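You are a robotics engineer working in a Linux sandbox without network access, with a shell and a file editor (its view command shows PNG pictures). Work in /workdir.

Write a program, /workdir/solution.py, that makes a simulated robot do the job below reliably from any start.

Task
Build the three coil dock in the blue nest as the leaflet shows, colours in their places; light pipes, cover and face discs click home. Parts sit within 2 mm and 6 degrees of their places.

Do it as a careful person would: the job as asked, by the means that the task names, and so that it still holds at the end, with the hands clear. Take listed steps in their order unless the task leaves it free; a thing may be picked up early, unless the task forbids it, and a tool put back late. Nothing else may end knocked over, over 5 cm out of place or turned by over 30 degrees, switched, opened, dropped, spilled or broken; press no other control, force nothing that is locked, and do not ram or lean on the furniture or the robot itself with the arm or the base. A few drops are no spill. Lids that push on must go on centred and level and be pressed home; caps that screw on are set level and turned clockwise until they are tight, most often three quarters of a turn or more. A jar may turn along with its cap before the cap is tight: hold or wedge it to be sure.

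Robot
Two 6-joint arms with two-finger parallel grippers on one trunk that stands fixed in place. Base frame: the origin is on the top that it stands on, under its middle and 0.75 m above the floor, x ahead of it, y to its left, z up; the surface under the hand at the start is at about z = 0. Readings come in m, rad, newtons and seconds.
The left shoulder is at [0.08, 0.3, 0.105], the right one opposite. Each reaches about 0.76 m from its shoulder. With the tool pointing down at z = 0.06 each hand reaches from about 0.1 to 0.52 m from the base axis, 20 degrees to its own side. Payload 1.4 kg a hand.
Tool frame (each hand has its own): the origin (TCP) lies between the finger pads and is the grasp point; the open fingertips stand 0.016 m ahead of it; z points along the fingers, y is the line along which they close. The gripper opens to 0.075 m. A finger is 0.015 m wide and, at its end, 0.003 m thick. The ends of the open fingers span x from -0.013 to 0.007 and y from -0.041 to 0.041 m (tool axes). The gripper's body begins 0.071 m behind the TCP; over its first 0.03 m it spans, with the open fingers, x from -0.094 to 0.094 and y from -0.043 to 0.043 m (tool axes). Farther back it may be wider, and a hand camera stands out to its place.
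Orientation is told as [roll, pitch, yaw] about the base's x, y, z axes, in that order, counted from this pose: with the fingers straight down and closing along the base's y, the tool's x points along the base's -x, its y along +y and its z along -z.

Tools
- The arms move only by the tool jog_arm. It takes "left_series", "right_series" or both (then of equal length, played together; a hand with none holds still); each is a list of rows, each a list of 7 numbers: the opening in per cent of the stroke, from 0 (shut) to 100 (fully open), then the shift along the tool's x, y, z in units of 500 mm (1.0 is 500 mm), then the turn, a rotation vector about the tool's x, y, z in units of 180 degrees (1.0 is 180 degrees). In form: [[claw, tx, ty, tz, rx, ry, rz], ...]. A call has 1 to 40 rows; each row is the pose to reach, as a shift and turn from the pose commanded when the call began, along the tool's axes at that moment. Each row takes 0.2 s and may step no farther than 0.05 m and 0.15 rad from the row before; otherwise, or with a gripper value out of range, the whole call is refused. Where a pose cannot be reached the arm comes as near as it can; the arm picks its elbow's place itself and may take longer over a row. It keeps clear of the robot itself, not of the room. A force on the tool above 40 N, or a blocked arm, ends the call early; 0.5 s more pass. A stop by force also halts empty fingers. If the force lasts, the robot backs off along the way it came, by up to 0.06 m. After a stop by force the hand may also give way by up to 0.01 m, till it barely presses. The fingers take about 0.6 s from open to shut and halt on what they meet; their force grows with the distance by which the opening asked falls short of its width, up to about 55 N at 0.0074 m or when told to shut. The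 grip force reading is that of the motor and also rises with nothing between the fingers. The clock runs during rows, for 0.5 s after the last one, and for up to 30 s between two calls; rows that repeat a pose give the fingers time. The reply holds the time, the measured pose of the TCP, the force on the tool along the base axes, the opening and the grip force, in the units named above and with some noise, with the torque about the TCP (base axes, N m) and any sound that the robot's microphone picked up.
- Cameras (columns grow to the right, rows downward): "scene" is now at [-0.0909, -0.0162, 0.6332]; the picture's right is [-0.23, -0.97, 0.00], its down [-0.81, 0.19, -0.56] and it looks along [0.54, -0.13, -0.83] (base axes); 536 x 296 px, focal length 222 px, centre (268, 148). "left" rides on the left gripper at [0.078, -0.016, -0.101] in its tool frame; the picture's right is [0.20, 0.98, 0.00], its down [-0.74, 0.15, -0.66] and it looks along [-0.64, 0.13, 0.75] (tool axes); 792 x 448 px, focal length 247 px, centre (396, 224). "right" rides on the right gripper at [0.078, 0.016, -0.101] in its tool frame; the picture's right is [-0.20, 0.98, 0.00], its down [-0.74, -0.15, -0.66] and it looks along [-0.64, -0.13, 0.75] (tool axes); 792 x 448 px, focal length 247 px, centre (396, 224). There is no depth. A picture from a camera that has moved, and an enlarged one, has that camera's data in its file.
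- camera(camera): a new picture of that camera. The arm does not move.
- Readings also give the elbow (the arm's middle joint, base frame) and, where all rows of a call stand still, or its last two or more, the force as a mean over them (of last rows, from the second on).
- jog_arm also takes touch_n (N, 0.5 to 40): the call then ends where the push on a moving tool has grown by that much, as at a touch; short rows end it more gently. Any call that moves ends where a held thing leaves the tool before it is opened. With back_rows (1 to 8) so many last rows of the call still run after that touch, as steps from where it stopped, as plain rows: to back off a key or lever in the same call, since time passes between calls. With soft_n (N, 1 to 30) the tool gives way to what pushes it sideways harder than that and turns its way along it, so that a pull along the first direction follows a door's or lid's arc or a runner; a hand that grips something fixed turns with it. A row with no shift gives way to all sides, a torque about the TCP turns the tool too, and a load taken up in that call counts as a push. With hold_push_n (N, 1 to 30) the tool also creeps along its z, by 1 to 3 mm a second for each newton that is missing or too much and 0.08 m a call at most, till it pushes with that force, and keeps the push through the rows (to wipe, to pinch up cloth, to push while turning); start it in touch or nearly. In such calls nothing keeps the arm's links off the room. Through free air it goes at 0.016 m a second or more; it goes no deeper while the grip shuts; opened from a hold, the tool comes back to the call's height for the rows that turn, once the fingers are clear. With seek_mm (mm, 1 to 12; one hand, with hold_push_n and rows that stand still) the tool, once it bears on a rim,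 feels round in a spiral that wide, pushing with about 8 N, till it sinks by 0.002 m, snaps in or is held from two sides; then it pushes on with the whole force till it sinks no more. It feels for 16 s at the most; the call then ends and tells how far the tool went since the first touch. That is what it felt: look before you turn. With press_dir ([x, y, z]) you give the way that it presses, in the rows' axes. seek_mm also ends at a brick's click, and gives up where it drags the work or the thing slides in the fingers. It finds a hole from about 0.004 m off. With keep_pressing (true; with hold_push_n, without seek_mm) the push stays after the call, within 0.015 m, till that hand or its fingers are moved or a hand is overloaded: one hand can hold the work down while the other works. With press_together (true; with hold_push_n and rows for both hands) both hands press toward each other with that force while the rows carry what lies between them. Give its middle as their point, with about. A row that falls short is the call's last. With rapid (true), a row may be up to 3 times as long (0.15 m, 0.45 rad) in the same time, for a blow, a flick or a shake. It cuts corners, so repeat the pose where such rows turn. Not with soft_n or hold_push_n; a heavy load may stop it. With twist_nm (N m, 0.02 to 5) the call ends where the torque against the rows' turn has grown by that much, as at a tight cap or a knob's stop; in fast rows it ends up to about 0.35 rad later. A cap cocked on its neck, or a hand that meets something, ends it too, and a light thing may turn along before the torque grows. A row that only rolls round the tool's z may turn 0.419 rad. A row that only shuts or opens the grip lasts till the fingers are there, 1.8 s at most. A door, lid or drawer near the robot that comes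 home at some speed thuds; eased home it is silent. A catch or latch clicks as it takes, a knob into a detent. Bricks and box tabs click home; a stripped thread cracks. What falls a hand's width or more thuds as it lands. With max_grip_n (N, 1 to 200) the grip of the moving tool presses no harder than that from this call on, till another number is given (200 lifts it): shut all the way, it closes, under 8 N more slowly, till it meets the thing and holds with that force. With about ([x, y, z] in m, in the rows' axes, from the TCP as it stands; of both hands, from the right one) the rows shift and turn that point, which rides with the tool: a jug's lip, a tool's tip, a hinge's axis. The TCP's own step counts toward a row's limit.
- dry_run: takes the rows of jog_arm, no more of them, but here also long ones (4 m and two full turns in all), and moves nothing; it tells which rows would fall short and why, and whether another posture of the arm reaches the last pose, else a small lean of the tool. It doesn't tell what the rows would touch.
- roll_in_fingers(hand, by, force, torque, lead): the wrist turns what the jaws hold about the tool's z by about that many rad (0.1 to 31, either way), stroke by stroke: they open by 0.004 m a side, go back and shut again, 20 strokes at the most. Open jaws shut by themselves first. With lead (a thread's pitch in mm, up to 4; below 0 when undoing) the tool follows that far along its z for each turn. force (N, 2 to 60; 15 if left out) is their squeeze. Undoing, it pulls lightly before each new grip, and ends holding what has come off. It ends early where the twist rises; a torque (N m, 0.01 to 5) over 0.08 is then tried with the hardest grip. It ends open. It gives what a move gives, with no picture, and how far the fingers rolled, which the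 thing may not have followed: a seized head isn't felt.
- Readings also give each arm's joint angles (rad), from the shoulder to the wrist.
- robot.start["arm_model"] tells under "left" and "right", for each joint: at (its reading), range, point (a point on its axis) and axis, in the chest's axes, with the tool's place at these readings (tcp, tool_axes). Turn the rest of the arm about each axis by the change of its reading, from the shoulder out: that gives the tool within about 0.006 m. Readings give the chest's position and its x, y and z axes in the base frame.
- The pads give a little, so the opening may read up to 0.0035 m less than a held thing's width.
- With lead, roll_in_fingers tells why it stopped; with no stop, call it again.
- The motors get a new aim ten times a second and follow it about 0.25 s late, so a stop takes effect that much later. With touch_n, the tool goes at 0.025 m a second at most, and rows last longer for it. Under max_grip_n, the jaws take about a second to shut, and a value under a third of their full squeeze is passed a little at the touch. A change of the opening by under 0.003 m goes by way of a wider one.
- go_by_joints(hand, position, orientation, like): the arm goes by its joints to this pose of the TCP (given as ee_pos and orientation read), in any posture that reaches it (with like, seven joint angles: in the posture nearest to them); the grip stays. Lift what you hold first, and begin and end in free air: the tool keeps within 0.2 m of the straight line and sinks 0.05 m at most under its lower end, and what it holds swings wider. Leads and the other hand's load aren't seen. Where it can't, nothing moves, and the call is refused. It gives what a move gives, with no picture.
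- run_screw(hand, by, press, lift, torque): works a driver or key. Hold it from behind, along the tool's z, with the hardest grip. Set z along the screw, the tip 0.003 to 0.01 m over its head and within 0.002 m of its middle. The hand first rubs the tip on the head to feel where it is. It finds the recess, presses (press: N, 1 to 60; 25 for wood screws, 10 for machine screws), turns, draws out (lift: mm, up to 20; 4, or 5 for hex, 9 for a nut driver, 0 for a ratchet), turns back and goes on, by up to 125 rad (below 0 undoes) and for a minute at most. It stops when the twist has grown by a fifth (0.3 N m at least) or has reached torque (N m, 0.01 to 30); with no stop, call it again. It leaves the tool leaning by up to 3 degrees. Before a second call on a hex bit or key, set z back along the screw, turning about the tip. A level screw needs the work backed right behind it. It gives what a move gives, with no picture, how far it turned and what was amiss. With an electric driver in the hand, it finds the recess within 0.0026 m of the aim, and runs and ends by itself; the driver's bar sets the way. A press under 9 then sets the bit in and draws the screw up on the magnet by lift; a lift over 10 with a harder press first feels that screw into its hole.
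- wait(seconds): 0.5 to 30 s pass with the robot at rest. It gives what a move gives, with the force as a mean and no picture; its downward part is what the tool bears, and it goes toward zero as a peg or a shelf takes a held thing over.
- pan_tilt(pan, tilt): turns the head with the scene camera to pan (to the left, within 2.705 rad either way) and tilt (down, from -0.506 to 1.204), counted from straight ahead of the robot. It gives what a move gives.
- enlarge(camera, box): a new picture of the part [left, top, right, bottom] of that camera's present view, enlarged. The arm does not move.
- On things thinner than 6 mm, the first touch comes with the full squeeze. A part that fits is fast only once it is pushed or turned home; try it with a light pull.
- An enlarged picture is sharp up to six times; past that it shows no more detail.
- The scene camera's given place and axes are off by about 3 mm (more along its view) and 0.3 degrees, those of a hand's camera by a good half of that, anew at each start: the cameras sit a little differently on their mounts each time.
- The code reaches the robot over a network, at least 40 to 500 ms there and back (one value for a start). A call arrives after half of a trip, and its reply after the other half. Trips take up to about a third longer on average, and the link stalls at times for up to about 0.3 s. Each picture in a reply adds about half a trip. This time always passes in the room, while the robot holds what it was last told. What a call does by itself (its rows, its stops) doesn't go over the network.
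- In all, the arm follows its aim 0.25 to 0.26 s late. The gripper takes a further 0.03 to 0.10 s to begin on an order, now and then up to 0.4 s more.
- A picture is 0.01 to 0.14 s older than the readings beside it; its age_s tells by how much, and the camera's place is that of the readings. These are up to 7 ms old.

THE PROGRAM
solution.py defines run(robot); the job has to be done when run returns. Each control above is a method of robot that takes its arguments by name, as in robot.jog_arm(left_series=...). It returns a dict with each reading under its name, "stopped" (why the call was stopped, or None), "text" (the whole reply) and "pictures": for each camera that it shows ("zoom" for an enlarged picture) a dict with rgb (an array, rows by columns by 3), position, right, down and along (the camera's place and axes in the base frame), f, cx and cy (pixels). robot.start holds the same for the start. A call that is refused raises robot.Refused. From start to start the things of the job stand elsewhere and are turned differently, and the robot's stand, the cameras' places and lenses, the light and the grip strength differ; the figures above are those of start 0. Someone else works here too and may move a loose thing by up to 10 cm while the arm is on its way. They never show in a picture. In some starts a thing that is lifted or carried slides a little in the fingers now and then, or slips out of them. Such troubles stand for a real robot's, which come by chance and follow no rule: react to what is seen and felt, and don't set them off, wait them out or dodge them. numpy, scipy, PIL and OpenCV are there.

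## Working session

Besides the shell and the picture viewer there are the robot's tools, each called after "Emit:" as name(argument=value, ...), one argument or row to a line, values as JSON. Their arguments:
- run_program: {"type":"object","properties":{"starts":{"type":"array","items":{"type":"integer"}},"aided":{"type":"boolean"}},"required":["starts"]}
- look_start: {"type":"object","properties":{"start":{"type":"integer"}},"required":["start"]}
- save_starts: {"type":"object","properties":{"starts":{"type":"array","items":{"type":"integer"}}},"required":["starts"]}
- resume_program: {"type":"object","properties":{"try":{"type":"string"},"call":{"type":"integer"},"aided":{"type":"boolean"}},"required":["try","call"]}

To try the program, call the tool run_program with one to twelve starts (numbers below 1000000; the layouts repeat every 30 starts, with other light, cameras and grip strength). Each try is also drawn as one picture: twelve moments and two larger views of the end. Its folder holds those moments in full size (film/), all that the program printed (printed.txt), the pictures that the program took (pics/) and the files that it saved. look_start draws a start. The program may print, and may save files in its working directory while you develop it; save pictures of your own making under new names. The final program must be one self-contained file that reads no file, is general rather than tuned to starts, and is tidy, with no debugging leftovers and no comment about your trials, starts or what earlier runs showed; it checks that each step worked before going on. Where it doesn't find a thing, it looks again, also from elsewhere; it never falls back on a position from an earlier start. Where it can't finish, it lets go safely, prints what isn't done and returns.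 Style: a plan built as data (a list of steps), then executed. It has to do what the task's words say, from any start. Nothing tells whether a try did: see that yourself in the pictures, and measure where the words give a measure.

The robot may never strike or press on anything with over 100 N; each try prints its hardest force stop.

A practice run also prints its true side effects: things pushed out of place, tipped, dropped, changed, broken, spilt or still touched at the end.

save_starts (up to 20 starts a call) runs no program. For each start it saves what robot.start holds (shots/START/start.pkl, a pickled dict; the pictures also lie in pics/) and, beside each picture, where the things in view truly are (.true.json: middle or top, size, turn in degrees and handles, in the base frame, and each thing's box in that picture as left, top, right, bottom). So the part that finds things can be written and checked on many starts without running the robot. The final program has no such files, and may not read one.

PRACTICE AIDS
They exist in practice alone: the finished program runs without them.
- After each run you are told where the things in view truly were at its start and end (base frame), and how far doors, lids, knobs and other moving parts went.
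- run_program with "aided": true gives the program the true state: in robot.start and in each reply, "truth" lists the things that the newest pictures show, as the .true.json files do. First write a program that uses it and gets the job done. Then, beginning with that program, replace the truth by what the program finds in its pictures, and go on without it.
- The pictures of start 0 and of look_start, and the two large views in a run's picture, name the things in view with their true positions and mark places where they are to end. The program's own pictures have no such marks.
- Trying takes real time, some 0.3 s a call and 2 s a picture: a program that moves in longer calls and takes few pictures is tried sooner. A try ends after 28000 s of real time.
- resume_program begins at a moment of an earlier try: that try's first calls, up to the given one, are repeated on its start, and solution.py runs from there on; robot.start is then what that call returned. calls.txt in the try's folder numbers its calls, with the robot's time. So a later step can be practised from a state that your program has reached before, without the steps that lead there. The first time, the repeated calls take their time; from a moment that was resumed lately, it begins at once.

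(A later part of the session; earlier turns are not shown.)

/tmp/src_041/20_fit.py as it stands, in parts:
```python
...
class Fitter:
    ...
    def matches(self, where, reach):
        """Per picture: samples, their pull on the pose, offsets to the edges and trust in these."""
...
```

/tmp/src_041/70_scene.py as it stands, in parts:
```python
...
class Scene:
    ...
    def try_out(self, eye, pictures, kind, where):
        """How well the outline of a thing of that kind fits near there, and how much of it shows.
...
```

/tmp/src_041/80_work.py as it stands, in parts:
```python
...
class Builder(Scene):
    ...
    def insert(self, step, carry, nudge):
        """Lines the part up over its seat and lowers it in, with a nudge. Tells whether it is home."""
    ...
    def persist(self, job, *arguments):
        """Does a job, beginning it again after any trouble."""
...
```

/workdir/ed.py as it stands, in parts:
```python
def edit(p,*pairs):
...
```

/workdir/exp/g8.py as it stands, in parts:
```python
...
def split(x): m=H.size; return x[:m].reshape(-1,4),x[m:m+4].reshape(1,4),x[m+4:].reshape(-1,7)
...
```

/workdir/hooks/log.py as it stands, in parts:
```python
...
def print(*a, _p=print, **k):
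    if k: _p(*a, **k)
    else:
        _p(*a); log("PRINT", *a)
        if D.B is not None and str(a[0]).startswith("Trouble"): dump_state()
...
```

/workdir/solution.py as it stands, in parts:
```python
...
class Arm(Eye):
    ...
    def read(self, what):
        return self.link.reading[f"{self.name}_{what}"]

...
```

```bash
cd /workdir && cat src/80_work.py
```

```text
# ---------------------------------------------------------------- the work

ATTEMPTS = 8
HANDY = 6
PUSHES = 3, 5, 7, 9
FLUSH, DRAG = 1.5 * MM, 45 * MM
SEATED = spread_of(0.7 * DEG, 0.7 * DEG, 0.4 * MM, 0.7 * MM)
NESTED = spread_of(2 * DEG, 0.7 * DEG, 1.5 * MM, 1.5 * MM)
UNSEATED = spread_of(6 * DEG, 3 * DEG, 2 * MM, 4 * MM)
SLID = np.diag(np.square([1 * DEG, 7 * DEG, 3 * DEG, 3 * MM, 0.5 * MM, 3 * MM]))


def misfit(kind, seat, place):
    """How far a part is from its seat at its worst end: sideways, and in height."""
    step = step_between(twin(seat, place, kind.period), place)
    length, width = np.array(kind.size[:2]) * MM
    return (np.linalg.norm(step[3:5]) + abs(step[2]) * length,
            abs(step[5]) + np.hypot(step[0] * width, step[1] * length))


def overhang(arm):
    """How far the hand reaches below the foot of the part that it holds."""
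    balls = placed_balls(inverse(arm.held.pose), hand_balls(arm, arm.grip.width * MM))
    return max(0, (balls[:, 3] - balls[:, 2]).max())


class Builder(Scene):
    """Carries out the steps of the plan."""

    def __init__(self, robot):
        super().__init__(robot)
        self.clicking, self.unheard = [], []

    @property
    def all_clicked(self):
        """Whether every clicking part up to the present step has been heard to go home and stay."""
        return self.link.clicks >= len(self.clicking)

    # ---- taking and leaving a part

    def see_held(self, arm, pictures=None):
        """Finds out how the part lies in the fingers; it may have slid."""
        thing = arm.held
        carry = carry_steps(thing.pose)
        doubt = carry @ SLID @ carry.T
        if not (pictures and self.sight(arm, pictures, thing, doubt)
                or self.look(arm, thing, 4 * MM, doubt) or self.look(arm, thing, 12 * MM, 5 * doubt)):
            raise Trouble(f"the {thing.kind.name} is not seen in the fingers")

    def approach(self, carry):
        """Brings the open hand over a part and looks. Tells whether it lies as the plan had it."""
        arm, thing, kind = carry.arm, carry.thing, carry.thing.kind
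        self.find_bearings(arm)
        arm.opening = min(STROKE, carry.grip.width * MM + 2 * SPARE + 0.02)
        self.go(arm, drawn_back(carry.source @ carry.grasp, hover_of(thing, carry.grip)))
        if not self.look_again(arm, thing):
            raise Trouble(f"the {kind.name} is not where it was seen")
        if kind.long:
            self.tell_ends(arm, thing)
        off = step_between(carry.source, twin(thing.pose, carry.source, kind.period))
        return np.abs(off[:3]).max() < 4 * DEG and np.abs(off[3:]).max() < 12 * MM

    def take(self, carry):
        arm, grip, thing, kind = carry.arm, carry.grip, carry.thing, carry.thing.kind
        hover, opening = hover_of(thing, grip), min(STROKE, grip.width * MM + 2 * SPARE)

        def tool_at(height):
            return drawn_back(twin(thing.pose, carry.source, kind.period) @ carry.grasp, height)

        arm.opening = opening
        for height, margin in ((hover - 17 * MM, 5 * MM), (1.5 * MM if grip.push else 0, 3 * MM)):
            arm.line(tool_at(height), 5 * MM)
            if not self.look(arm, thing, margin):
                self.lose(thing)
                raise Trouble(f"the {kind.name} has moved")
        for tolerance in (1.2 * MM, 2 * MM, 2 * MM):
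            if not grip.push and np.linalg.norm((arm.tool - tool_at(0))[:3, 3] * (1, 1, 1.3)) > tolerance:
                arm.line(tool_at(0))
        if grip.push:
            arm.line(tool_at(0), free=False, push=grip.push)
        if (arm.tool - tool_at(0))[2, 3] > max(2.5, 0.3 * (grip.top - grip.tips)) * MM:
            raise Trouble(f"the fingers do not get down beside the {kind.name}")
        arm.set_opening(0, max_grip_n=kind.squeeze)
        if not arm.closed_on(grip):
            arm.set_opening(opening)
            self.belief.loosen(thing, PUSHED / 4)
            raise Trouble(f"the fingers did not close on the {kind.name}")
        self.attach(arm, thing, grip)
        arm.rise(hover)
        self.see_held(arm)

    def attach(self, arm, thing, grip):
        """The part now rides with the tool, centred and squared by the fingers."""
        terms = [(thing, np.eye(6)), (arm, arm.pull(thing.pose))]
        held = inverse(rolled(inverse(thing.pose) @ arm.tool, grip, -1))
        held[1, 3] -= apply(held, grip.middle)[1]
        thing.pose, thing.holder, arm.held, arm.grip = held, arm, thing, grip
        self.belief.renew(thing, spread_of(1 * DEG, 1.5 * DEG, 0.6 * MM, 0.4 * MM), terms)

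    def let_go(self, arm):
        """Opens the fingers a little and lifts them over the part."""
        thing, place = arm.held, arm.held.place
        self.belief.renew(thing, spread_of(1 * DEG, 1 * DEG, 1 * MM, 1 * MM),
                          [(thing, np.eye(6)), (arm, -arm.pull(place))])
        thing.pose, thing.holder, arm.held = place, None, None
        arm.set_opening(arm.grip.width * MM + 8 * MM)
        arm.rise(hover_of(thing, arm.grip) - 6 * MM)

    def set_down(self, arm, tool):
        """Stands the part on the bench, about where it would be with the tool in that pose."""
        def landing():
            place = tool @ arm.held.pose
            return level(*place[:2, 3], overhang(arm), yaw_of(place)) @ inverse(arm.held.pose)

        self.go(arm, drawn_back(landing(), 20 * MM))
        with suppress(Trouble):
            self.see_held(arm)
        arm.line(landing(), 3 * MM, free=False, push=4)
        self.let_go(arm)

    def set_aside(self, arm):
        """Stands the part on a free spot of the bench that the arm can reach as it holds it."""
        thing, grasp, options = arm.held, inverse(arm.held.pose), []
        for spot in self.free_spots(thing.kind, thing.place[:3, 3]):
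            for yaw in np.arange(0, WHOLE, thing.kind.period or 15 * DEG):
                frame = spot @ level(0, 0, overhang(arm) + MM, yaw)
                options.append((self.room.stance_cost(arm, thing, frame, arm.grip, grasp, 25 * MM), frame))
            if min(cost for cost, _ in options) < 4:
                break
        cost, frame = min(options, key=lambda option: option[0], default=(np.inf, None))
        if cost == np.inf:
            raise Trouble(f"there is no room to put the {thing.kind.name} down")
        self.set_down(arm, frame @ grasp)

    def lower(self, arm):
        """As a last resort, sets the part down on whatever lies under it."""
        carried = np.vstack([part_balls(arm.held.kind, arm.held.pose), hand_balls(arm, arm.grip.width * MM)])
        for _ in range(10):
            if (gap := self.room.gaps(placed_balls(arm.tool, carried)).min()) > 1.5 * MM:
                arm.line(shifted(arm.tool, -min(gap, 30 * MM) * UP), 3 * MM)
        self.let_go(arm)

    def plan_drag(self, thing):
        """A way to draw a flat part a little toward the dock over free bench, or None."""
        kind, spots = thing.kind, np.vstack([np.zeros(3), circle(0.6 * MM, 0, 8) * thing.kind.size])
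        touches = self.room.touches(thing, thing.pose, spots, PITCHES, (0, 20, -20))
        for shift in sorted(circle(DRAG, 0), key=lambda shift: shift @ (thing.pose - self.dock.pose)[:3, 3]):
            frames = [shifted(thing.pose, share * shift) for share in (0.5, 1)]
            for touch in touches if all(self.is_free(kind, frame, 0, 0.85, [thing]) for frame in frames) else ():
                if all(self.room.stance_cost(touch.arm, thing, frame, touch.grip, touch.grasp, 25 * MM) < np.inf
                       for frame in frames):
                    return touch._replace(target=frames[-1])
        return None

    def drag(self, carry):
        """Slides a part over the bench, with the shut fingers pressed on its top."""
        arm, thing, shift = carry.arm, carry.thing, (carry.target - carry.source)[:3, 3]
        self.find_bearings(arm)
        arm.opening = 0
        self.go(arm, drawn_back(carry.source @ carry.grasp, 25 * MM))
        self.look(arm, thing, 15 * MM, PUSHED)
        tool = twin(thing.pose, carry.source, thing.kind.period) @ carry.grasp
        arm.line(tool, 3 * MM, free=False, push=5)
        if np.linalg.norm((arm.tool - tool)[:3, 3]) > 6 * MM:
            raise Trouble(f"the fingers do not get on to the {thing.kind.name}")
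        arm.line(shifted(arm.tool, shift), 3 * MM, free=False, push=5, bearing=True)
        arm.rise(25 * MM)
        thing.pose = shifted(thing.pose, 0.7 * shift)
        self.belief.loosen(thing, PUSHED)
        self.look_again(arm, thing, 25 * MM, 4 * PUSHED)

    def draw_out(self, things):
        """Looks again at parts that no arm can take.

        If that shows nothing new, one is dragged into the open, or else they are left to be sought afresh.
        """
        for thing in things:
            if not (arm := self.watch(thing.pose[:3, 3])):
                self.lose(thing)
            elif fit := self.look_again(arm, thing):
                if np.linalg.norm(fit.step[3:]) > 4 * MM:
                    return
                if thing.kind not in (FLOOR, BOARD, PIPE) and (carry := self.plan_drag(thing)):
                    self.drag(carry)
                    return
                self.forget(thing)

    # ---- bringing a part to its seat

    def clearance(self, step):
        """How high over its seat a part is clear of its guides and of the dock."""
        over_all = self.dock.shape.bounds[1, 2] - (NEST_TOP + step.z) * MM
        return max(step.kind.entry * MM, over_all if step.kind.long else 0)

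    def relay(self, thing, target, rise, yaw_step=15):
        """A carry to a spot on the bench from which a part can be brought on to the target."""
        options, tried = [], []
        if self.room.carry(thing, thing.pose, thing.pose, 25 * MM, PITCHES, yaw_step) is None:
            return None
        for spot in self.free_spots(thing.kind, 0.6 * target[:3, 3] + 0.4 * thing.pose[:3, 3]):
            if any(np.abs(step_between(spot, other) / np.repeat([0.4, 0.06], 3)).max() < 1 for other in tried):
                continue
            tried.append(spot)
            first = self.room.carry(thing, thing.pose, spot, 25 * MM, PITCHES, yaw_step)
            onward = first and self.room.carry(thing, spot, target, rise)
            if onward:
                options.append(first._replace(cost=first.cost + onward.cost + 2))
            if len(options) > 2 or len(tried) > 40:
                break
        return cheapest(options)

    def choose(self, things, target, rise):
        """The best carry of one of the things: to the bench, if none to the target is handy."""
        best = cheapest(self.room.carry(thing, thing.pose, target, rise) for thing in things)
        for thing in things:
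            if best is None or best.cost > HANDY:
                best = cheapest([best, self.relay(thing, target, rise)])
        return best or cheapest(self.relay(thing, target, rise, yaw_step=5) for thing in things)

    def fetch(self, step):
        """Takes up a part for the step, and gives the carry that brings it to its seat."""
        kind, target = step.kind, above(self.seat_of(step), step.kind.drop * MM)
        rise = self.clearance(step) + 14 * MM
        if self.missing()[kind]:
            self.survey(kind)
        things = [thing for thing in self.all_of(kind) if self.on_dock(thing.pose)] or self.all_of(kind)
        for _ in range(5):
            if (carry := self.choose(things, target, rise)) is None:
                self.draw_out(things)
                raise Trouble(f"no {kind.name} lay where an arm could take it")
            things = [carry.thing]
            if self.approach(carry):
                self.take(carry)
                if self.on_dock(carry.target):
                    return carry
                self.set_down(carry.arm, carry.target @ carry.grasp)
        raise Trouble(f"the {kind.name} does not lie still")

    # ---- seating a part

    def see_dock(self, arm):
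        """One picture of the dock, and of the part in the hand, to learn where the dock is."""
        length = np.linspace(-0.155, 0.155, 32)
        points = apply(self.dock.pose, [(x, y, 0.015) for x in length for y in (-0.045, 0.045)])
        local = apply(inverse(arm.camera), points)
        shown = (local[:, 2] > 0.05) & (np.abs(local[:, :2]) < local[:, 2:] * (0.95, 0.55)).all(1)
        hidden = arm.held and arm.held.kind.long
        for _ in range(2):
            pictures = [arm.picture(None if hidden else np.vstack([points[shown], arm.tool[:3, 3]]))]
            if self.sight(arm, pictures, self.dock):
                return pictures
        raise Trouble("the dock is not seen clearly")

    def insert(self, step, carry, nudge):
        """Lines the part up over its seat and lowers it in, with a nudge. Tells whether it is home."""
        arm, thing, kind = carry.arm, carry.thing, step.kind
        clear, drop = self.clearance(step), kind.drop * MM

        def seat():
            return twin(self.seat_of(step), carry.target @ carry.grasp @ thing.pose, kind.period)

        def tool_at(height):
            return above(seat(), height) @ inverse(thing.pose)

        def look():
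            self.see_held(arm, self.see_dock(arm))
            return misfit(kind, seat(), thing.place)

        if thing.place[2, 3] > seat()[2, 3] + clear + 8 * MM or not self.on_dock(thing.place):
            if kind in (BOARD, COVER):
                self.peep(arm, tool_at(clear + 14 * MM))
            self.go(arm, tool_at(clear + 14 * MM))
            look()
        arm.line(tool_at(clear + 4 * MM), 4 * MM)
        for turn_of in range(5):
            if look()[0] < 0.6 * MM + 0.002 * kind.size[0] * MM and (turn_of or clear <= kind.entry * MM):
                break
            arm.line(tool_at((kind.entry + 3) * MM), 4 * MM)
        depth, clicks = max(drop, min(kind.entry - 5, 0.55 * kind.entry) * MM), self.link.clicks
        arm.line(shifted(tool_at(depth), nudge), 2 * MM, free=False)
        if depth > drop + 3 * MM and look()[1] > (depth + kind.entry * MM) / 2:
            return False
        for push in PUSHES if kind.spots else [0 if drop else 3]:
            if self.link.clicks <= clicks:
                arm.line(shifted(tool_at(drop), nudge), 3 * MM, free=False, push=push)
        if self.link.clicks > clicks:
            return True
        aside, high = look()
        return (aside < (2.5 if kind.spots or kind.long else 1.7) * MM
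                and high < drop + (4 if kind.spots or kind.entry > 8 else 2.2) * MM)

    def peep(self, arm, tool):
        """Stops beside the dock on the way in, while the part in the hand does not yet hide it."""
        for side in sorted((-1, 1), key=lambda side: side * tool[:3, 1] @ self.dock.pose[:3, 1] * SIDE[arm.name]):
            beside = shifted(tool, side * 0.06 * self.dock.pose[:3, 1])
            if self.room.reach(arm, beside) is not None:
                self.go(arm, beside)
                self.see_dock(arm)
                return

    def press(self, step, x):
        """Presses lightly with the shut fingers on a spot of a part in the dock, until it clicks."""
        kind, seat = step.kind, self.seat_of(step)
        thing = next((thing for thing in self.all_of(kind) if self.on_dock(thing.pose)), Thing(kind, seat))
        if touch := cheapest(self.room.touches(thing, seat, [(x * MM, 0)])):
            arm, grasp = touch.arm, touch.grasp
            self.find_bearings(arm)
            arm.opening = 0
            self.go(arm, above(seat, 15 * MM) @ grasp)
            self.see_dock(arm)
            arm.line(above(self.seat_of(step), 4 * MM) @ grasp, 4 * MM)
            for push in PUSHES:
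                if not self.all_clicked:
                    arm.line(self.seat_of(step) @ grasp, 2 * MM, free=False, push=push)
            arm.rise(25 * MM)

    def secure(self, step, thing):
        """While a click is owing, presses on the clicking parts, the newest first."""
        for earlier in 2 * self.clicking[::-1]:
            for x in earlier.kind.spots:
                if not self.all_clicked:
                    self.press(earlier, x)
        if not self.all_clicked:
            arm = self.watch(thing.pose[:3, 3])
            if step.kind.spots and not (arm and self.check(arm, step, thing) < FLUSH):
                raise Trouble(f"the {step.kind.name} has not clicked home")
            self.unheard.append(step.kind.name)
            self.link.clicks = len(self.clicking)

    def check(self, arm, step, thing, least=0.55):
        """Makes sure by eye that the part lies in its seat. Gives how high it stands."""
        kind = thing.kind
        spread, limits = (NESTED, (1.5, 2.2)) if kind is FLOOR else (SEATED, (2, 4 if kind.spots else 2.4))
        thing.pose = twin(self.seat_of(step), thing.pose, kind.period)
        self.belief.renew(thing, spread, [(self.dock, carry_steps(inverse(self.dock.pose) @ thing.pose))])
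        self.see_dock(arm)
        if not self.look(arm, thing, 5 * MM, UNSEATED, least=least, gain=0.03):
            self.lose(thing)
            raise Trouble(f"the {kind.name} is not seen in its place")
        aside, high = misfit(kind, self.seat_of(step), thing.pose)
        if not (kind.spots and self.all_clicked) and (aside > limits[0] * MM or high > limits[1] * MM):
            raise Trouble(f"the {kind.name} does not sit right")
        return high

    def review(self, step):
        """After trouble at the dock: the part, if a fresh look finds it in its seat after all."""
        kind, seat = step.kind, self.seat_of(step)
        things = [thing for thing in self.all_of(kind) if misfit(kind, seat, thing.pose)[0] < 0.02]
        lost = any(k is kind and np.linalg.norm(point - seat[:3, 3]) < 0.08 for _, k, point in self.hints)
        if not (things or lost) or not (arm := self.watch(seat[:3, 3])):
            return None
        if not things:
            things = [Thing(kind, seat)]
            self.things += things
        try:
            high = self.check(arm, step, things[0], FAIR)
        except Trouble:
            return None
        return things[0] if high < FLUSH or self.all_clicked else None

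    def place(self, step):
        """Brings a part and seats it. If it catches, it is nudged toward its seat the next time.

        The floor may ride on a ridge at an end of the nest, which shows only from farther off.
        """
        carry, nudge = self.fetch(step), np.zeros(3)
        for _ in range(2):
            if self.insert(step, carry, nudge):
                self.let_go(carry.arm)
                onlooker = self.watch(self.dock.pose[:3, 3]) if step.kind is FLOOR else None
                self.check(onlooker or carry.arm, step, carry.thing)
                return carry.thing
            nudge = np.clip(0.6 * (self.seat_of(step) - carry.thing.place)[:3, 3] * (1, 1, 0), -MM, MM)
        raise Trouble(f"the {step.kind.name} does not go in")

    def fit(self, step):
        """Does one step of the plan. The part then counts as a piece of the dock."""
        self.clicking = [earlier for earlier in PLAN[:PLAN.index(step) + 1] if earlier.kind.spots]
        thing = self.review(step) or self.place(step)
        for arm in self.arms:
            if (lacking := self.dock.shape.bounds[1, 2] + 0.025 - arm.tool[2, 3]) > 0:
                arm.rise(lacking)
        self.secure(step, thing)
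        self.forget(thing)
        self.fitted.append(step)
        self.room.spurned.clear()
        self.dock.shape.add(thing.shape, step.x, NEST_TOP + step.z, edges=step.kind is not SINK)

    # ---- going through the plan

    def recover(self):
        """After some trouble, gets both hands clear and empty."""
        self.link.call("wait", seconds=0.5)
        for arm in self.arms:
            if arm.held and not arm.closed_on(arm.grip):
                self.lose(arm.held)
                arm.set_opening(arm.grip.width * MM + SPARE)
            if arm.tool[2, 3] < 0.12:
                self.room.spurned.append(arm.tool)
                arm.rise(30 * MM)
            if arm.held:
                self.set_aside(arm)

    def persist(self, job, *arguments):
        """Does a job, beginning it again after any trouble."""
        for attempt in range(ATTEMPTS):
            try:
                if attempt:
                    self.recover()
                return job(*arguments)
            except (Trouble, np.linalg.LinAlgError) as trouble:
                print(f"Trouble: {trouble}.")
        raise Trouble(f"gave up after {ATTEMPTS} attempts")

    def prepare(self):
        for arm in self.arms:
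            if not arm.calibrated and not arm.calibrate():
                raise Trouble(f"the {arm.name} hand's camera does not see its fingers")
        self.survey(PLAN[0].kind)
        self.dock.shape = nest_shape()

    def withdraw(self):
        with suppress(Trouble):
            self.recover()
        for arm in self.arms:
            if arm.held:
                self.lower(arm)
            self.park(arm)


def run(robot):
    builder = Builder(robot)
    try:
        builder.persist(builder.prepare)
        for step in PLAN:
            builder.persist(builder.fit, step)
    except Trouble as trouble:
        print(f"Stopped: {trouble}.")
    try:
        builder.persist(builder.withdraw)
    except Trouble:
        print("The hands could not be withdrawn.")
    if builder.unheard:
        print(f"A click stayed owing after the {', '.join(builder.unheard)}: a part may be loose.")
    left = ", ".join(step.kind.name for step in PLAN[len(builder.fitted):])
    print(f"Not fitted: {left}." if left else "All parts are fitted.")
```

```bash
cd /workdir && sed -n 1,75p solution.py; grep -n -i "start\b\|trial\|layout\|seed\|earlier run\|TODO\|print(" solution.py
```

```text
"""Builds the three coil dock in the blue nest, in the order of its leaflet.

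The head camera maps the bench. Every grasp and every placing is then aimed with the hand's own
camera, by fitting the known outline of the part, and of what it goes on, to enlarged pictures.
Lengths are in metres, except in the drawings of the parts, which are in millimetres.
"""
import itertools
from collections import Counter, namedtuple
from contextlib import suppress
from dataclasses import dataclass
from functools import lru_cache

import cv2
import numpy as np
from scipy import ndimage
from scipy.spatial import ConvexHull, KDTree
from scipy.spatial.transform import Rotation

MM = 1e-3
DEG = np.pi / 180
UP = np.array([0.0, 0.0, 1.0])


class Trouble(Exception):
    """A step did not work out as it should."""


# ---------------------------------------------------------------- poses

def turn(vector):
    return cv2.Rodrigues(np.asarray(vector, float))[0]


def turn_x(angle):
    return turn([angle, 0, 0])


def turn_y(angle):
    return turn([0, angle, 0])


def turn_z(angle):
    return turn([0, 0, angle])


def turn_vector(rotation):
    return Rotation.from_matrix(rotation).as_rotvec()


def pose(rotation=None, position=(0, 0, 0)):
    out = np.eye(4)
    out[:3, 3] = position
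    if rotation is not None:
        out[:3, :3] = rotation
    return out


def inverse(a):
    return pose(a[:3, :3].T, -a[:3, :3].T @ a[:3, 3])


def apply(a, points):
    return np.asarray(points) @ a[:3, :3].T + a[:3, 3]


def moved(a, step):
    """Pose a after a turn step[:3] and a shift step[3:], both in its own axes."""
    return a @ pose(turn(step[:3]), step[3:])


def step_between(a, b):
    d = inverse(a) @ b
    return np.r_[turn_vector(d[:3, :3]), d[:3, 3]]


390:        """How well each of many trial steps away from a pose fits, judged at a grain (metres)."""
417:        """The best fit within the spread: trial poses are drawn, and the best ones followed up."""
426:        fits = [self.refine(guess, spread, 1.2 * fine, start) for start in starts]
454:    def refine(self, guess, spread, reach=1.5 * MM, start=None):
457:        where = guess if start is None else start
1003:            if slot.start > gone[0]:
1004:                self.slots[other] = slice(slot.start - len(gone), slot.stop - len(gone))
1054:        self.robot, self.reading, self.calls, self.clicks = robot, robot.start, 0, 0
1258:        start = self.tool
1259:        step = step_between(start, goal)
1262:        path = [joints_for(self.name, moved(start, share * step)) for share in shares]
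1472:        start, carried = arm.joints, hand_balls(arm, arm.opening)
1506:        ups, downs, random = lifts(start), lifts(goal), np.random.default_rng(0)
1518:    def detour(self, arm, start, goal, random, boldness):
1522:            joints = start + share * (goal - start)
1523:            joints[5] = start[5] + random.uniform(-0.3, 1.3) * (goal[5] - start[5])
1525:        return None if any(corner is None for corner in corners) else [start, *corners, goal]
1640:def footprint(kind, margin):
1867:            trials = [(self.try_out(eye, pictures, kind, where), kind, where)
1869:            for merit, kind, where in sorted(trials, key=lambda trial: -trial[0]):
1949:        points = apply(where, footprint(kind, margin))
2377:                print(f"Trouble: {trouble}.")
2403:        print(f"Stopped: {trouble}.")
2407:        print("The hands could not be withdrawn.")
2409:        print(f"A click stayed owing after the {', '.join(builder.unheard)}: a part may be loose.")
2411:    print(f"Not fitted: {left}." if left else "All parts are fitted.")
```

```bash
cd /workdir && cat > /tmp/unused.py <<'E'
import ast,re,collections
src=open('solution.py').read(); t=ast.parse(src)
names=collections.Counter()
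for n in ast.walk(t):
    if isinstance(n,ast.Name) and isinstance(n.ctx,ast.Load): names[n.id]+=1
    if isinstance(n,ast.Attribute) and isinstance(n.ctx,ast.Load): names[n.attr]+=1
for n in ast.walk(t):
    if isinstance(n,(ast.FunctionDef,ast.ClassDef)) and not names[n.name] and not n.name.startswith('__'): print('unused def',n.name,n.lineno)
    if isinstance(n,(ast.Import,ast.ImportFrom)):
        for a in n.names:
            if not names[(a.asname or a.name).split('.')[0]]: print('unused import',a.name)
    if isinstance(n,ast.Name) and isinstance(n.ctx,ast.Store) and not names[n.id] and n.id!='_': print('unused name',n.id,n.lineno)
    if isinstance(n,ast.Attribute) and isinstance(n.ctx,ast.Store) and not names[n.attr]: print('unused attr',n.attr,n.lineno)
for f in ast.walk(t):
    if isinstance(f,ast.FunctionDef):
        loads={n.id for n in ast.walk(f) if isinstance(n,ast.Name) and isinstance(n.ctx,ast.Load)}
        for a in f.args.args:
            if a.arg not in loads and a.arg!='self': print('unused arg',f.name,a.arg)
        for n in ast.walk(f):
            if isinstance(n,ast.Name) and isinstance(n.ctx,ast.Store) and n.id not in loads and n.id!='_': print('unused local',f.name,n.id)
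E
python /tmp/unused.py; cat src/27_plan.py
```

```text
unused def run 2396
unused local refine picture


# ---------------------------------------------------------------- the parts and the plan

@dataclass(frozen=True)
class Grip:
    """Where the fingers take a part (millimetres), and at what yaws: any, or else those given.

    A flat part on the bench is taken with the fingertips pushed down on the bench. A slender one may
    be taken with the hand rolled to one side (degrees); the closing fingers then tip it into line.
    """
    width: float
    tips: float
    top: float
    x: float = 0.0
    yaws: tuple = ()
    push: float = 0.0
    roll: float = 0.0

    @property
    def middle(self):
        return np.array([self.x, 0, (max(self.tips, 0) + self.top) / 2]) * MM


@dataclass(frozen=True, eq=False)
class Kind:
    """A sort of thing: half its length and width, and its height, in millimetres.

    Period is the turn that maps it onto itself, zero for round parts. It may lie on a rack of the
    height shelf. Its best grip comes first. Its guides begin at the height entry above its place;
    it is let go at drop. A part that clicks home has spots (along x) on which it may be pressed.
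    Faint is the share of its outline that may not show against the bench.
    """
    name: str
    shape: Shape
    looks: tuple
    size: tuple
    period: float = 0.0
    grips: tuple = ()
    entry: float = 0.0
    drop: float = 0.0
    shelf: float = 0.0
    spots: tuple = ()
    squeeze: float = 20.0
    faint: float = 0.0

    @property
    def long(self):
        return self.size[0] > 100


def circles(z, *radii):
    return np.vstack([circle(radius, z, 10) for radius in radii])


def border(length, width, z):
    return np.vstack([lattice(np.linspace(-length, length, 9), (-width, width), [z]),
                      lattice((-length, length), np.linspace(-width, width, 7), [z])])


def coil(colour, paint, radius):
    looks = (Patch(paint, 0.5, circles(4, 6.2)), Patch(Paint.ORANGE, 0.6, circles(4, radius / 2 + 2.5)),
             Patch(paint, 0.3, circles(4, radius - 1.5)))
    grips = Grip(2 * radius, -1.5, 4), Grip(2 * radius, 0.3, 4, push=3)
    return Kind(colour + " coil", coil_shape(radius), looks, (radius, radius, 4), 0, grips,
                entry=6.3, drop=2, shelf=15)


def face(colour, paint):
    looks = (Patch(paint, 1, circle(2, 11, 3)), Patch(paint, 0.95, circles(11, 4, 7, 12, 22)),
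             lacks(paint, 0.7, circles(8, 33)))
    return Kind(colour + " face disc", face_shape(paint is Paint.BLACK), looks, (26, 26, 11), 0,
                (Grip(52, 4.7, 8),), entry=6, spots=(0,), faint=0.05 * (paint is Paint.BLACK))


WHOLE = 2 * np.pi
ACROSS, ALONG = (0, 180), (90, 270)
ENDS_IN_SIGHT = tuple(yaw + off for yaw in ALONG for off in range(-45, 46, 15))
LEAFLET = Kind("leaflet", leaflet_shape(), (
    Patch(Paint.WHITE, 0.6, np.array([leaflet_point(y, 8) for y in range(-20, 21, 10)])),
    lacks(Paint.WHITE, 0.6, lattice([-12], range(-200, 201, 50), [0])),
    Patch(Paint.WHITE, 0.7, np.array([leaflet_point(*p) for p in lattice(range(-208, 209, 52), (8, 50, 100))])),
    lacks(Paint.WHITE, 0.6, np.array([leaflet_point(*p) for p in lattice((-226, 226), (10, 40, 70, 100))]))),
    (200, 213, 263), WHOLE)
NEST = Kind("nest", nest_shape(), (
    Patch(Paint.BLUE, 0.1, circles(10, 40)),
    Patch(Paint.BLUE, 0.5, border(134, 40, 10)),
    lacks(Paint.BLUE, 0.8, border(162, 52, 8)),
    Patch(Paint.BLUE, 0.6, lattice([148], range(-25, 26, 10), [10]))),
    (155, 45, 14), WHOLE)
FLOOR = Kind("floor", floor_shape(), (
    Patch(Paint.SLATE, 0.5, circles(8, 15)),
    Patch(Paint.ORANGE, 0.5, lattice((-123, -112), (-15, 0, 15), [11.6])),
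    Patch(Paint.SLATE, 0.6, lattice((-90, -55, -15, 20, 58, 95, 125), (-19, 19), [8])),
    lacks(Paint.SLATE, 0.4, border(143, 37, 3))),
    (135, 29, 32), WHOLE, (Grip(7.8, 16, 30, 2, ENDS_IN_SIGHT), Grip(7.8, 16, 30, 2)),
    entry=4, shelf=7, squeeze=40)
BOARD = Kind("board", board_shape(), (
    Patch(Paint.GREEN, 0.6, circles(1.6, 14)),
    Patch(Paint.BLACK, 0.3, np.vstack([circle(6, 7.7, 4, x) for x in SOCKETS])),
    Patch(Paint.GREEN, 0.55, border(122, 18, 1.6)),
    lacks(Paint.GREEN, 0.8, border(137, 31, 1.6)),
    Patch(Paint.WHITE, 0, border(14.5, 14.5, 5) + (FAN_PLACE, 0, 0))),
    (130, 24.5, 8), WHOLE, (Grip(49, -5, 1.6, yaws=ACROSS), Grip(14.4, 3.2, 7.7, x=-35)),
    entry=20, shelf=14)
FAN = Kind("fan", fan_shape(), (
    Patch(Paint.ORANGE, 0.7, circle(1.5, 12.5, 4)),
    Patch(Paint.BLACK, 0.7, border(10, 10, 13)),
    lacks(Paint.BLACK, 0.25, border(16, 16, 8))),
    (13, 13, 13), WHOLE / 4, (Grip(26, 6.5, 13, yaws=ACROSS + ALONG),), entry=4.5, squeeze=35)
PIPE = Kind("light pipe", pipe_shape(), (
    Patch(Paint.WHITE, 0.75, circle(1.7, 24, 4)),
    Patch(Paint.GLASS, 0.6, lattice([0], [0], range(4, 15, 2))),
    lacks(Paint.WHITE, 0.5, circles(24, 8.5)),
    Patch(Paint.BENCH, 0.25, circles(24, 10, 14))),
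    (5, 5, 24), 0, (Grip(10, 10, 22), Grip(10, 16, 22), *(Grip(10, 14, 22, roll=roll) for roll in (22, -22))),
    entry=6.1, spots=(0,), squeeze=35, faint=0.1)
SINK = Kind("heat sink", sink_shape(), (
    Patch(Paint.WHITE, 0.8, circles(10, 8)),
    lacks(Paint.WHITE, 0.5, circle(1, 10, 4)),
    lacks(Paint.WHITE, 0.6, circles(8, 23))),
    (17, 17, 10), 0, (Grip(34, 3, 10),), entry=18.3)
FERRITE = Kind("ferrite", disc_shape(21.9, 0.2, 1.8, bore=4.35), (
    Patch(Paint.BLACK, 0.9, circles(2, 10)),
    Patch(Paint.BLACK, 0.9, circles(2, 18)),
    lacks(Paint.BLACK, 0.7, circles(2, 26))),
    (22, 22, 2), 0, (Grip(44, -4, 2), Grip(44, 0.3, 2, push=3)), entry=8.3, shelf=15.3)
COVER = Kind("cover", cover_shape(), (
    Patch(Paint.WHITE, 0.4, circles(33, 26)),
    lacks(Paint.WHITE, 0.8, lattice(POSTS, (-10, 10), [33])),
    Patch(Paint.WHITE, 0.8, lattice((-97, -35, 39, 105, 125), (-22, -14, 14, 22), [33])),
    lacks(Paint.SNOW, 0, lattice((-120, -114, -108), range(-15, 16, 5), [33])),
    lacks(Paint.WHITE, 0.3, border(142, 36, 33))),
    (135, 29, 33), WHOLE, (Grip(58, 16, 33, yaws=ACROSS), *(Grip(28.6, 25, 33, x, ALONG) for x in SOCKETS[:2])),
    entry=11, spots=(-114, 127), squeeze=35)
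COILS = coil("blue", Paint.BLUE, 21.4), coil("yellow", Paint.YELLOW, 18), coil("red", Paint.RED, 14.35)
FACES = face("black", Paint.BLACK), face("grey", Paint.GREY), face("pink", Paint.PINK)

# A step puts a part x along the dock from its middle, and z above the nest's plate (millimetres).
Step = namedtuple("Step", "kind x z")
PLAN = [
    Step(FLOOR, 0, 0),
    Step(BOARD, 0, 12.1),
    Step(FAN, FAN_PLACE, 13.7),
    *(Step(PIPE, x, 13.7) for x in SOCKETS),
    *(Step(SINK, x, 13.7) for x in POSTS),
    *(Step(FERRITE, x, 23.7) for x in POSTS),
    *(Step(kind, x, 25.7) for kind, x in zip(COILS, POSTS)),
    Step(COVER, 0, 3),
    *(Step(kind, x, 31) for kind, x in zip(FACES, POSTS)),
]
```

```bash
cd /workdir && grep -n "trial" src/*.py; sed -n 454,500p solution.py
```

```text
src/20_fit.py:99:        """How well each of many trial steps away from a pose fits, judged at a grain (metres)."""
src/20_fit.py:126:        """The best fit within the spread: trial poses are drawn, and the best ones followed up."""
src/70_scene.py:263:            trials = [(self.try_out(eye, pictures, kind, where), kind, where)
src/70_scene.py:265:            for merit, kind, where in sorted(trials, key=lambda trial: -trial[0]):
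    def refine(self, guess, spread, reach=1.5 * MM, start=None):
        """Draws the outline onto the edges. Spread is the guess's covariance, in its own axes."""
        prior = np.linalg.inv(spread)
        where = guess if start is None else start
        information, support, count = np.zeros((6, 6)), 0.0, 0
        for width in np.r_[np.geomspace(reach, 0.2 * MM, 7), 0.2 * MM, 0.2 * MM]:
            information, drive, found, count = np.zeros((6, 6)), np.zeros(6), 0.0, 0
            for picture, rows, pull, miss, trust, sigma in self.matches(where, width):
                weight = trust / (sigma + 0.5) ** 2
                information += (pull * weight[:, None]).T @ pull
                drive += pull.T @ (weight * miss)
                found, count = found + trust.sum(), count + len(rows)
            share = min(1.0, 120 / max(count, 1))
            information, support = information * share, found / max(count, 1)
            drive = drive * share - prior @ step_between(guess, where)
            where = moved(where, np.linalg.solve(information + prior, drive))
        return Fit(where, step_between(guess, where), information, support, count)


def spread_of(tilt, yaw, across, height):
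    return np.diag(np.square([tilt, tilt, yaw, across, across, height]))


# ---------------------------------------------------------------- finding things by their colours

class Paint:
    """Ranges of redness, blueness and brightness: logarithms of ratios, evened out by the bench."""
    BENCH = (-2.0, -0.27), (-0.14, 0.04), (-0.9, 0.8)
    BLUE = (-0.9, -0.1), (0.2, 1.0), (-0.8, 1.0)
    GREEN = (-1.4, -0.17), (-0.8, -0.15), (-0.9, 0.7)
    ORANGE = (0.28, 0.8), (-1.2, -0.27), (-0.7, 1.0)
    RED = (0.6, 1.6), (-0.35, 0.15), (-0.7, 0.8)
    YELLOW = (-0.05, 0.33), (-2.0, -0.5), (-0.2, 1.0)
    PINK = (0.14, 0.5), (-0.04, 0.25), (0.1, 1.1)
    WHITE = (-0.25, 0.16), (-0.17, 0.15), (0.33, 2.0)
    SNOW = (-0.25, 0.16), (-0.17, 0.15), (0.65, 2.0)
    GREY = (-0.22, 0.12), (-0.07, 0.2), (0.15, 0.85)
    SLATE = (-0.22, 0.14), (-0.06, 0.2), (-0.9, 0.35)
    GLASS = (-0.58, -0.1), (-0.025, 0.2), (-0.7, 1.1)
    BLACK = (-0.4, 0.25), (-0.2, 0.22), (-4.0, -0.15)


# At least that share of the points (millimetres) has the paint, or else lacks it.
Patch = namedtuple("Patch", "paint least points has", defaults=[True])


def lacks(paint, least, points):
```

```bash
cd /workdir && python - <<'E'
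import sys
sys.path.insert(0,'/workdir')
from ed import edit
edit('src/20_fit.py',('each of many trial steps','each of many candidate steps'),('spread: trial poses','spread: candidate poses'),
 ('for picture, rows, pull, miss, trust, sigma in self.matches(where, width):\n                weight = trust / (sigma + 0.5) ** 2\n                information +=','for _, rows, pull, miss, trust, sigma in self.matches(where, width):\n                weight = trust / (sigma + 0.5) ** 2\n                information +='))
edit('src/70_scene.py',('            trials = [(self.try_out(eye, pictures, kind, where), kind, where)\n                      ','            rated = [(self.try_out(eye, pictures, kind, where), kind, where)\n                     '),
 ('sorted(trials, key=lambda trial: -trial[0])','sorted(rated, key=lambda entry: -entry[0])'))
edit('src/80_work.py',('''            builder.persist(builder.fit, step)
    except Trouble as trouble:
''','''            builder.persist(builder.fit, step)
    except Exception as trouble:  # whatever ends the work, the hands must still let go
'''))
E
./build.sh; diff -r /tmp/src_041 src; grep -n "def matches" -A32 solution.py; grep -n "matches(" solution.py; python /tmp/unused.py; cp -r src /tmp/src_042
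```

```text
2411 solution.py
diff -r /tmp/src_041/20_fit.py src/20_fit.py
99c99
<         """How well each of many trial steps away from a pose fits, judged at a grain (metres)."""
---
>         """How well each of many candidate steps away from a pose fits, judged at a grain (metres)."""
126c126
<         """The best fit within the spread: trial poses are drawn, and the best ones followed up."""
---
>         """The best fit within the spread: candidate poses are drawn, and the best ones followed up."""
170c170
<             for picture, rows, pull, miss, trust, sigma in self.matches(where, width):
---
>             for _, rows, pull, miss, trust, sigma in self.matches(where, width):
diff -r /tmp/src_041/70_scene.py src/70_scene.py
263,265c263,265
<             trials = [(self.try_out(eye, pictures, kind, where), kind, where)
<                       for kind in filter(self.missing().get, kinds) for where in self.places(eye, chart, kind)]
<             for merit, kind, where in sorted(trials, key=lambda trial: -trial[0]):
---
>             rated = [(self.try_out(eye, pictures, kind, where), kind, where)
>                      for kind in filter(self.missing().get, kinds) for where in self.places(eye, chart, kind)]
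>             for merit, kind, where in sorted(rated, key=lambda entry: -entry[0]):
diff -r /tmp/src_041/80_work.py src/80_work.py
439c439
<     except Trouble as trouble:
---
>     except Exception as trouble:  # whatever ends the work, the hands must still let go
437:    def matches(self, where, reach):
438-        """Per picture: samples, their pull on the pose, offsets to the edges and trust in these."""
439-        for picture, rows in self.seen(where):
440-            pixels, normals, pull = self.outline(picture, rows, where)
441-            sigma = max(0.9, reach * picture.f / np.linalg.norm(where[:3, 3]))
442-            offsets = np.linspace(-1, 1, 25) * (2.5 * sigma + 2)
443-            strength = self.strengths(picture, rows, pixels, normals, offsets, 0.3 * sigma)
444-            before, here, after = strength[:, :-2], strength[:, 1:-1], strength[:, 2:]
445-            peak = (here > before) & (here >= after)
446-            bend = np.minimum(before - 2 * here + after, -1e-6)
447-            places = offsets[1:-1] + peak * 0.5 * (before - after) / bend * (offsets[1] - offsets[0])
448-            odds = peak * here ** 2 / (here ** 2 + 25) * np.sqrt(here / 10 + 0.2)
449-            odds = odds * np.exp(-0.5 * (places / sigma) ** 2)
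450-            total = odds.sum(1)
451-            miss = (odds * places).sum(1) / (total + 1e-9)
452-            yield picture, rows, pull, miss, total / (total + 0.1), sigma
453-
454-    def refine(self, guess, spread, reach=1.5 * MM, start=None):
455-        """Draws the outline onto the edges. Spread is the guess's covariance, in its own axes."""
456-        prior = np.linalg.inv(spread)
457-        where = guess if start is None else start
458-        information, support, count = np.zeros((6, 6)), 0.0, 0
459-        for width in np.r_[np.geomspace(reach, 0.2 * MM, 7), 0.2 * MM, 0.2 * MM]:
460-            information, drive, found, count = np.zeros((6, 6)), np.zeros(6), 0.0, 0
461-            for _, rows, pull, miss, trust, sigma in self.matches(where, width):
462-                weight = trust / (sigma + 0.5) ** 2
463-                information += (pull * weight[:, None]).T @ pull
464-                drive += pull.T @ (weight * miss)
465-                found, count = found + trust.sum(), count + len(rows)
466-            share = min(1.0, 120 / max(count, 1))
467-            information, support = information * share, found / max(count, 1)
468-            drive = drive * share - prior @ step_between(guess, where)
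469-            where = moved(where, np.linalg.solve(information + prior, drive))
--
557:    def matches(self, patches, spots, height):
558-        """The spots at which all the patches match, with a score as a fourth column."""
559-        scores = np.zeros(len(spots))
560-        for patch in patches:
561-            shares = self.shares(patch, spots, height)
562-            good = shares >= patch.least
563-            spots, scores = spots[good], (scores + shares)[good]
564-        return np.c_[spots, scores]
565-
566-    def search(self, patches, period, height):
567-        """Poses in which the patches match, best first. The first patch is round the middle."""
568-        size = max(np.abs(patch.points[:, :2]).max() for patch in patches) * MM
569-        step = np.clip(size / 50, self.CELL, 4 * MM)
570-        grid = np.stack(np.meshgrid(np.arange(0, 0.72, step), np.arange(-0.8, 0.8, step), 0), -1)
571-        middles = self.matches(patches[:1], grid.reshape(-1, 3), height)[:, :3]
572-        found = np.vstack([self.matches(patches[1:], middles + yaw * UP, height)
573-                           for yaw in np.arange(0, period or 1e-3, 2 * step / size)])
574-        spots, scores = found[:, :3], found[:, 3]
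575-        while len(spots):
576-            best = spots[np.argmax(scores)]
577-            off = np.c_[spots[:, :2] - best[:2], wrapped(spots[:, 2] - best[2], period or 1)]
578-            apart = np.hypot(off[:, 0], off[:, 1])
579-            near = (apart < 0.7 * size) & (np.abs(off[:, 2]) < 1)
580-            x, y, yaw = best + off[near & (apart < 10 * MM) & (scores > scores.max() - 0.05)].mean(0)
581-            yield level(x, y, height, yaw)
582-            spots, scores = spots[~near], scores[~near]
583-
584-
585-# ---------------------------------------------------------------- drawings of the parts
586-
587-POSTS, SOCKETS, FAN_PLACE = (-72, 2, 76), (-35, 39, 113), -114
588-NEST_TOP = 10.2
589-
437:    def matches(self, where, reach):
461:            for _, rows, pull, miss, trust, sigma in self.matches(where, width):
557:    def matches(self, patches, spots, height):
571:        middles = self.matches(patches[:1], grid.reshape(-1, 3), height)[:, :3]
572:        found = np.vstack([self.matches(patches[1:], middles + yaw * UP, height)
unused def run 2396
```

```bash
cd /workdir && python - <<'E'
import sys
sys.path.insert(0,'/workdir')
from ed import edit
edit('src/20_fit.py',('yield picture, rows, pull, miss, total','yield rows, pull, miss, total'),
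 ('for _, rows, pull, miss, trust, sigma in','for rows, pull, miss, trust, sigma in'))
E
./build.sh; python -c "import solution"; rm -rf /tmp/src_042; cp -r src /tmp/src_042; cp solution.py /tmp/solution_042.py; md5sum solution.py
```

```text
2411 solution.py
7235ea12be25f39b7f02385e6fba7e84  solution.py
```

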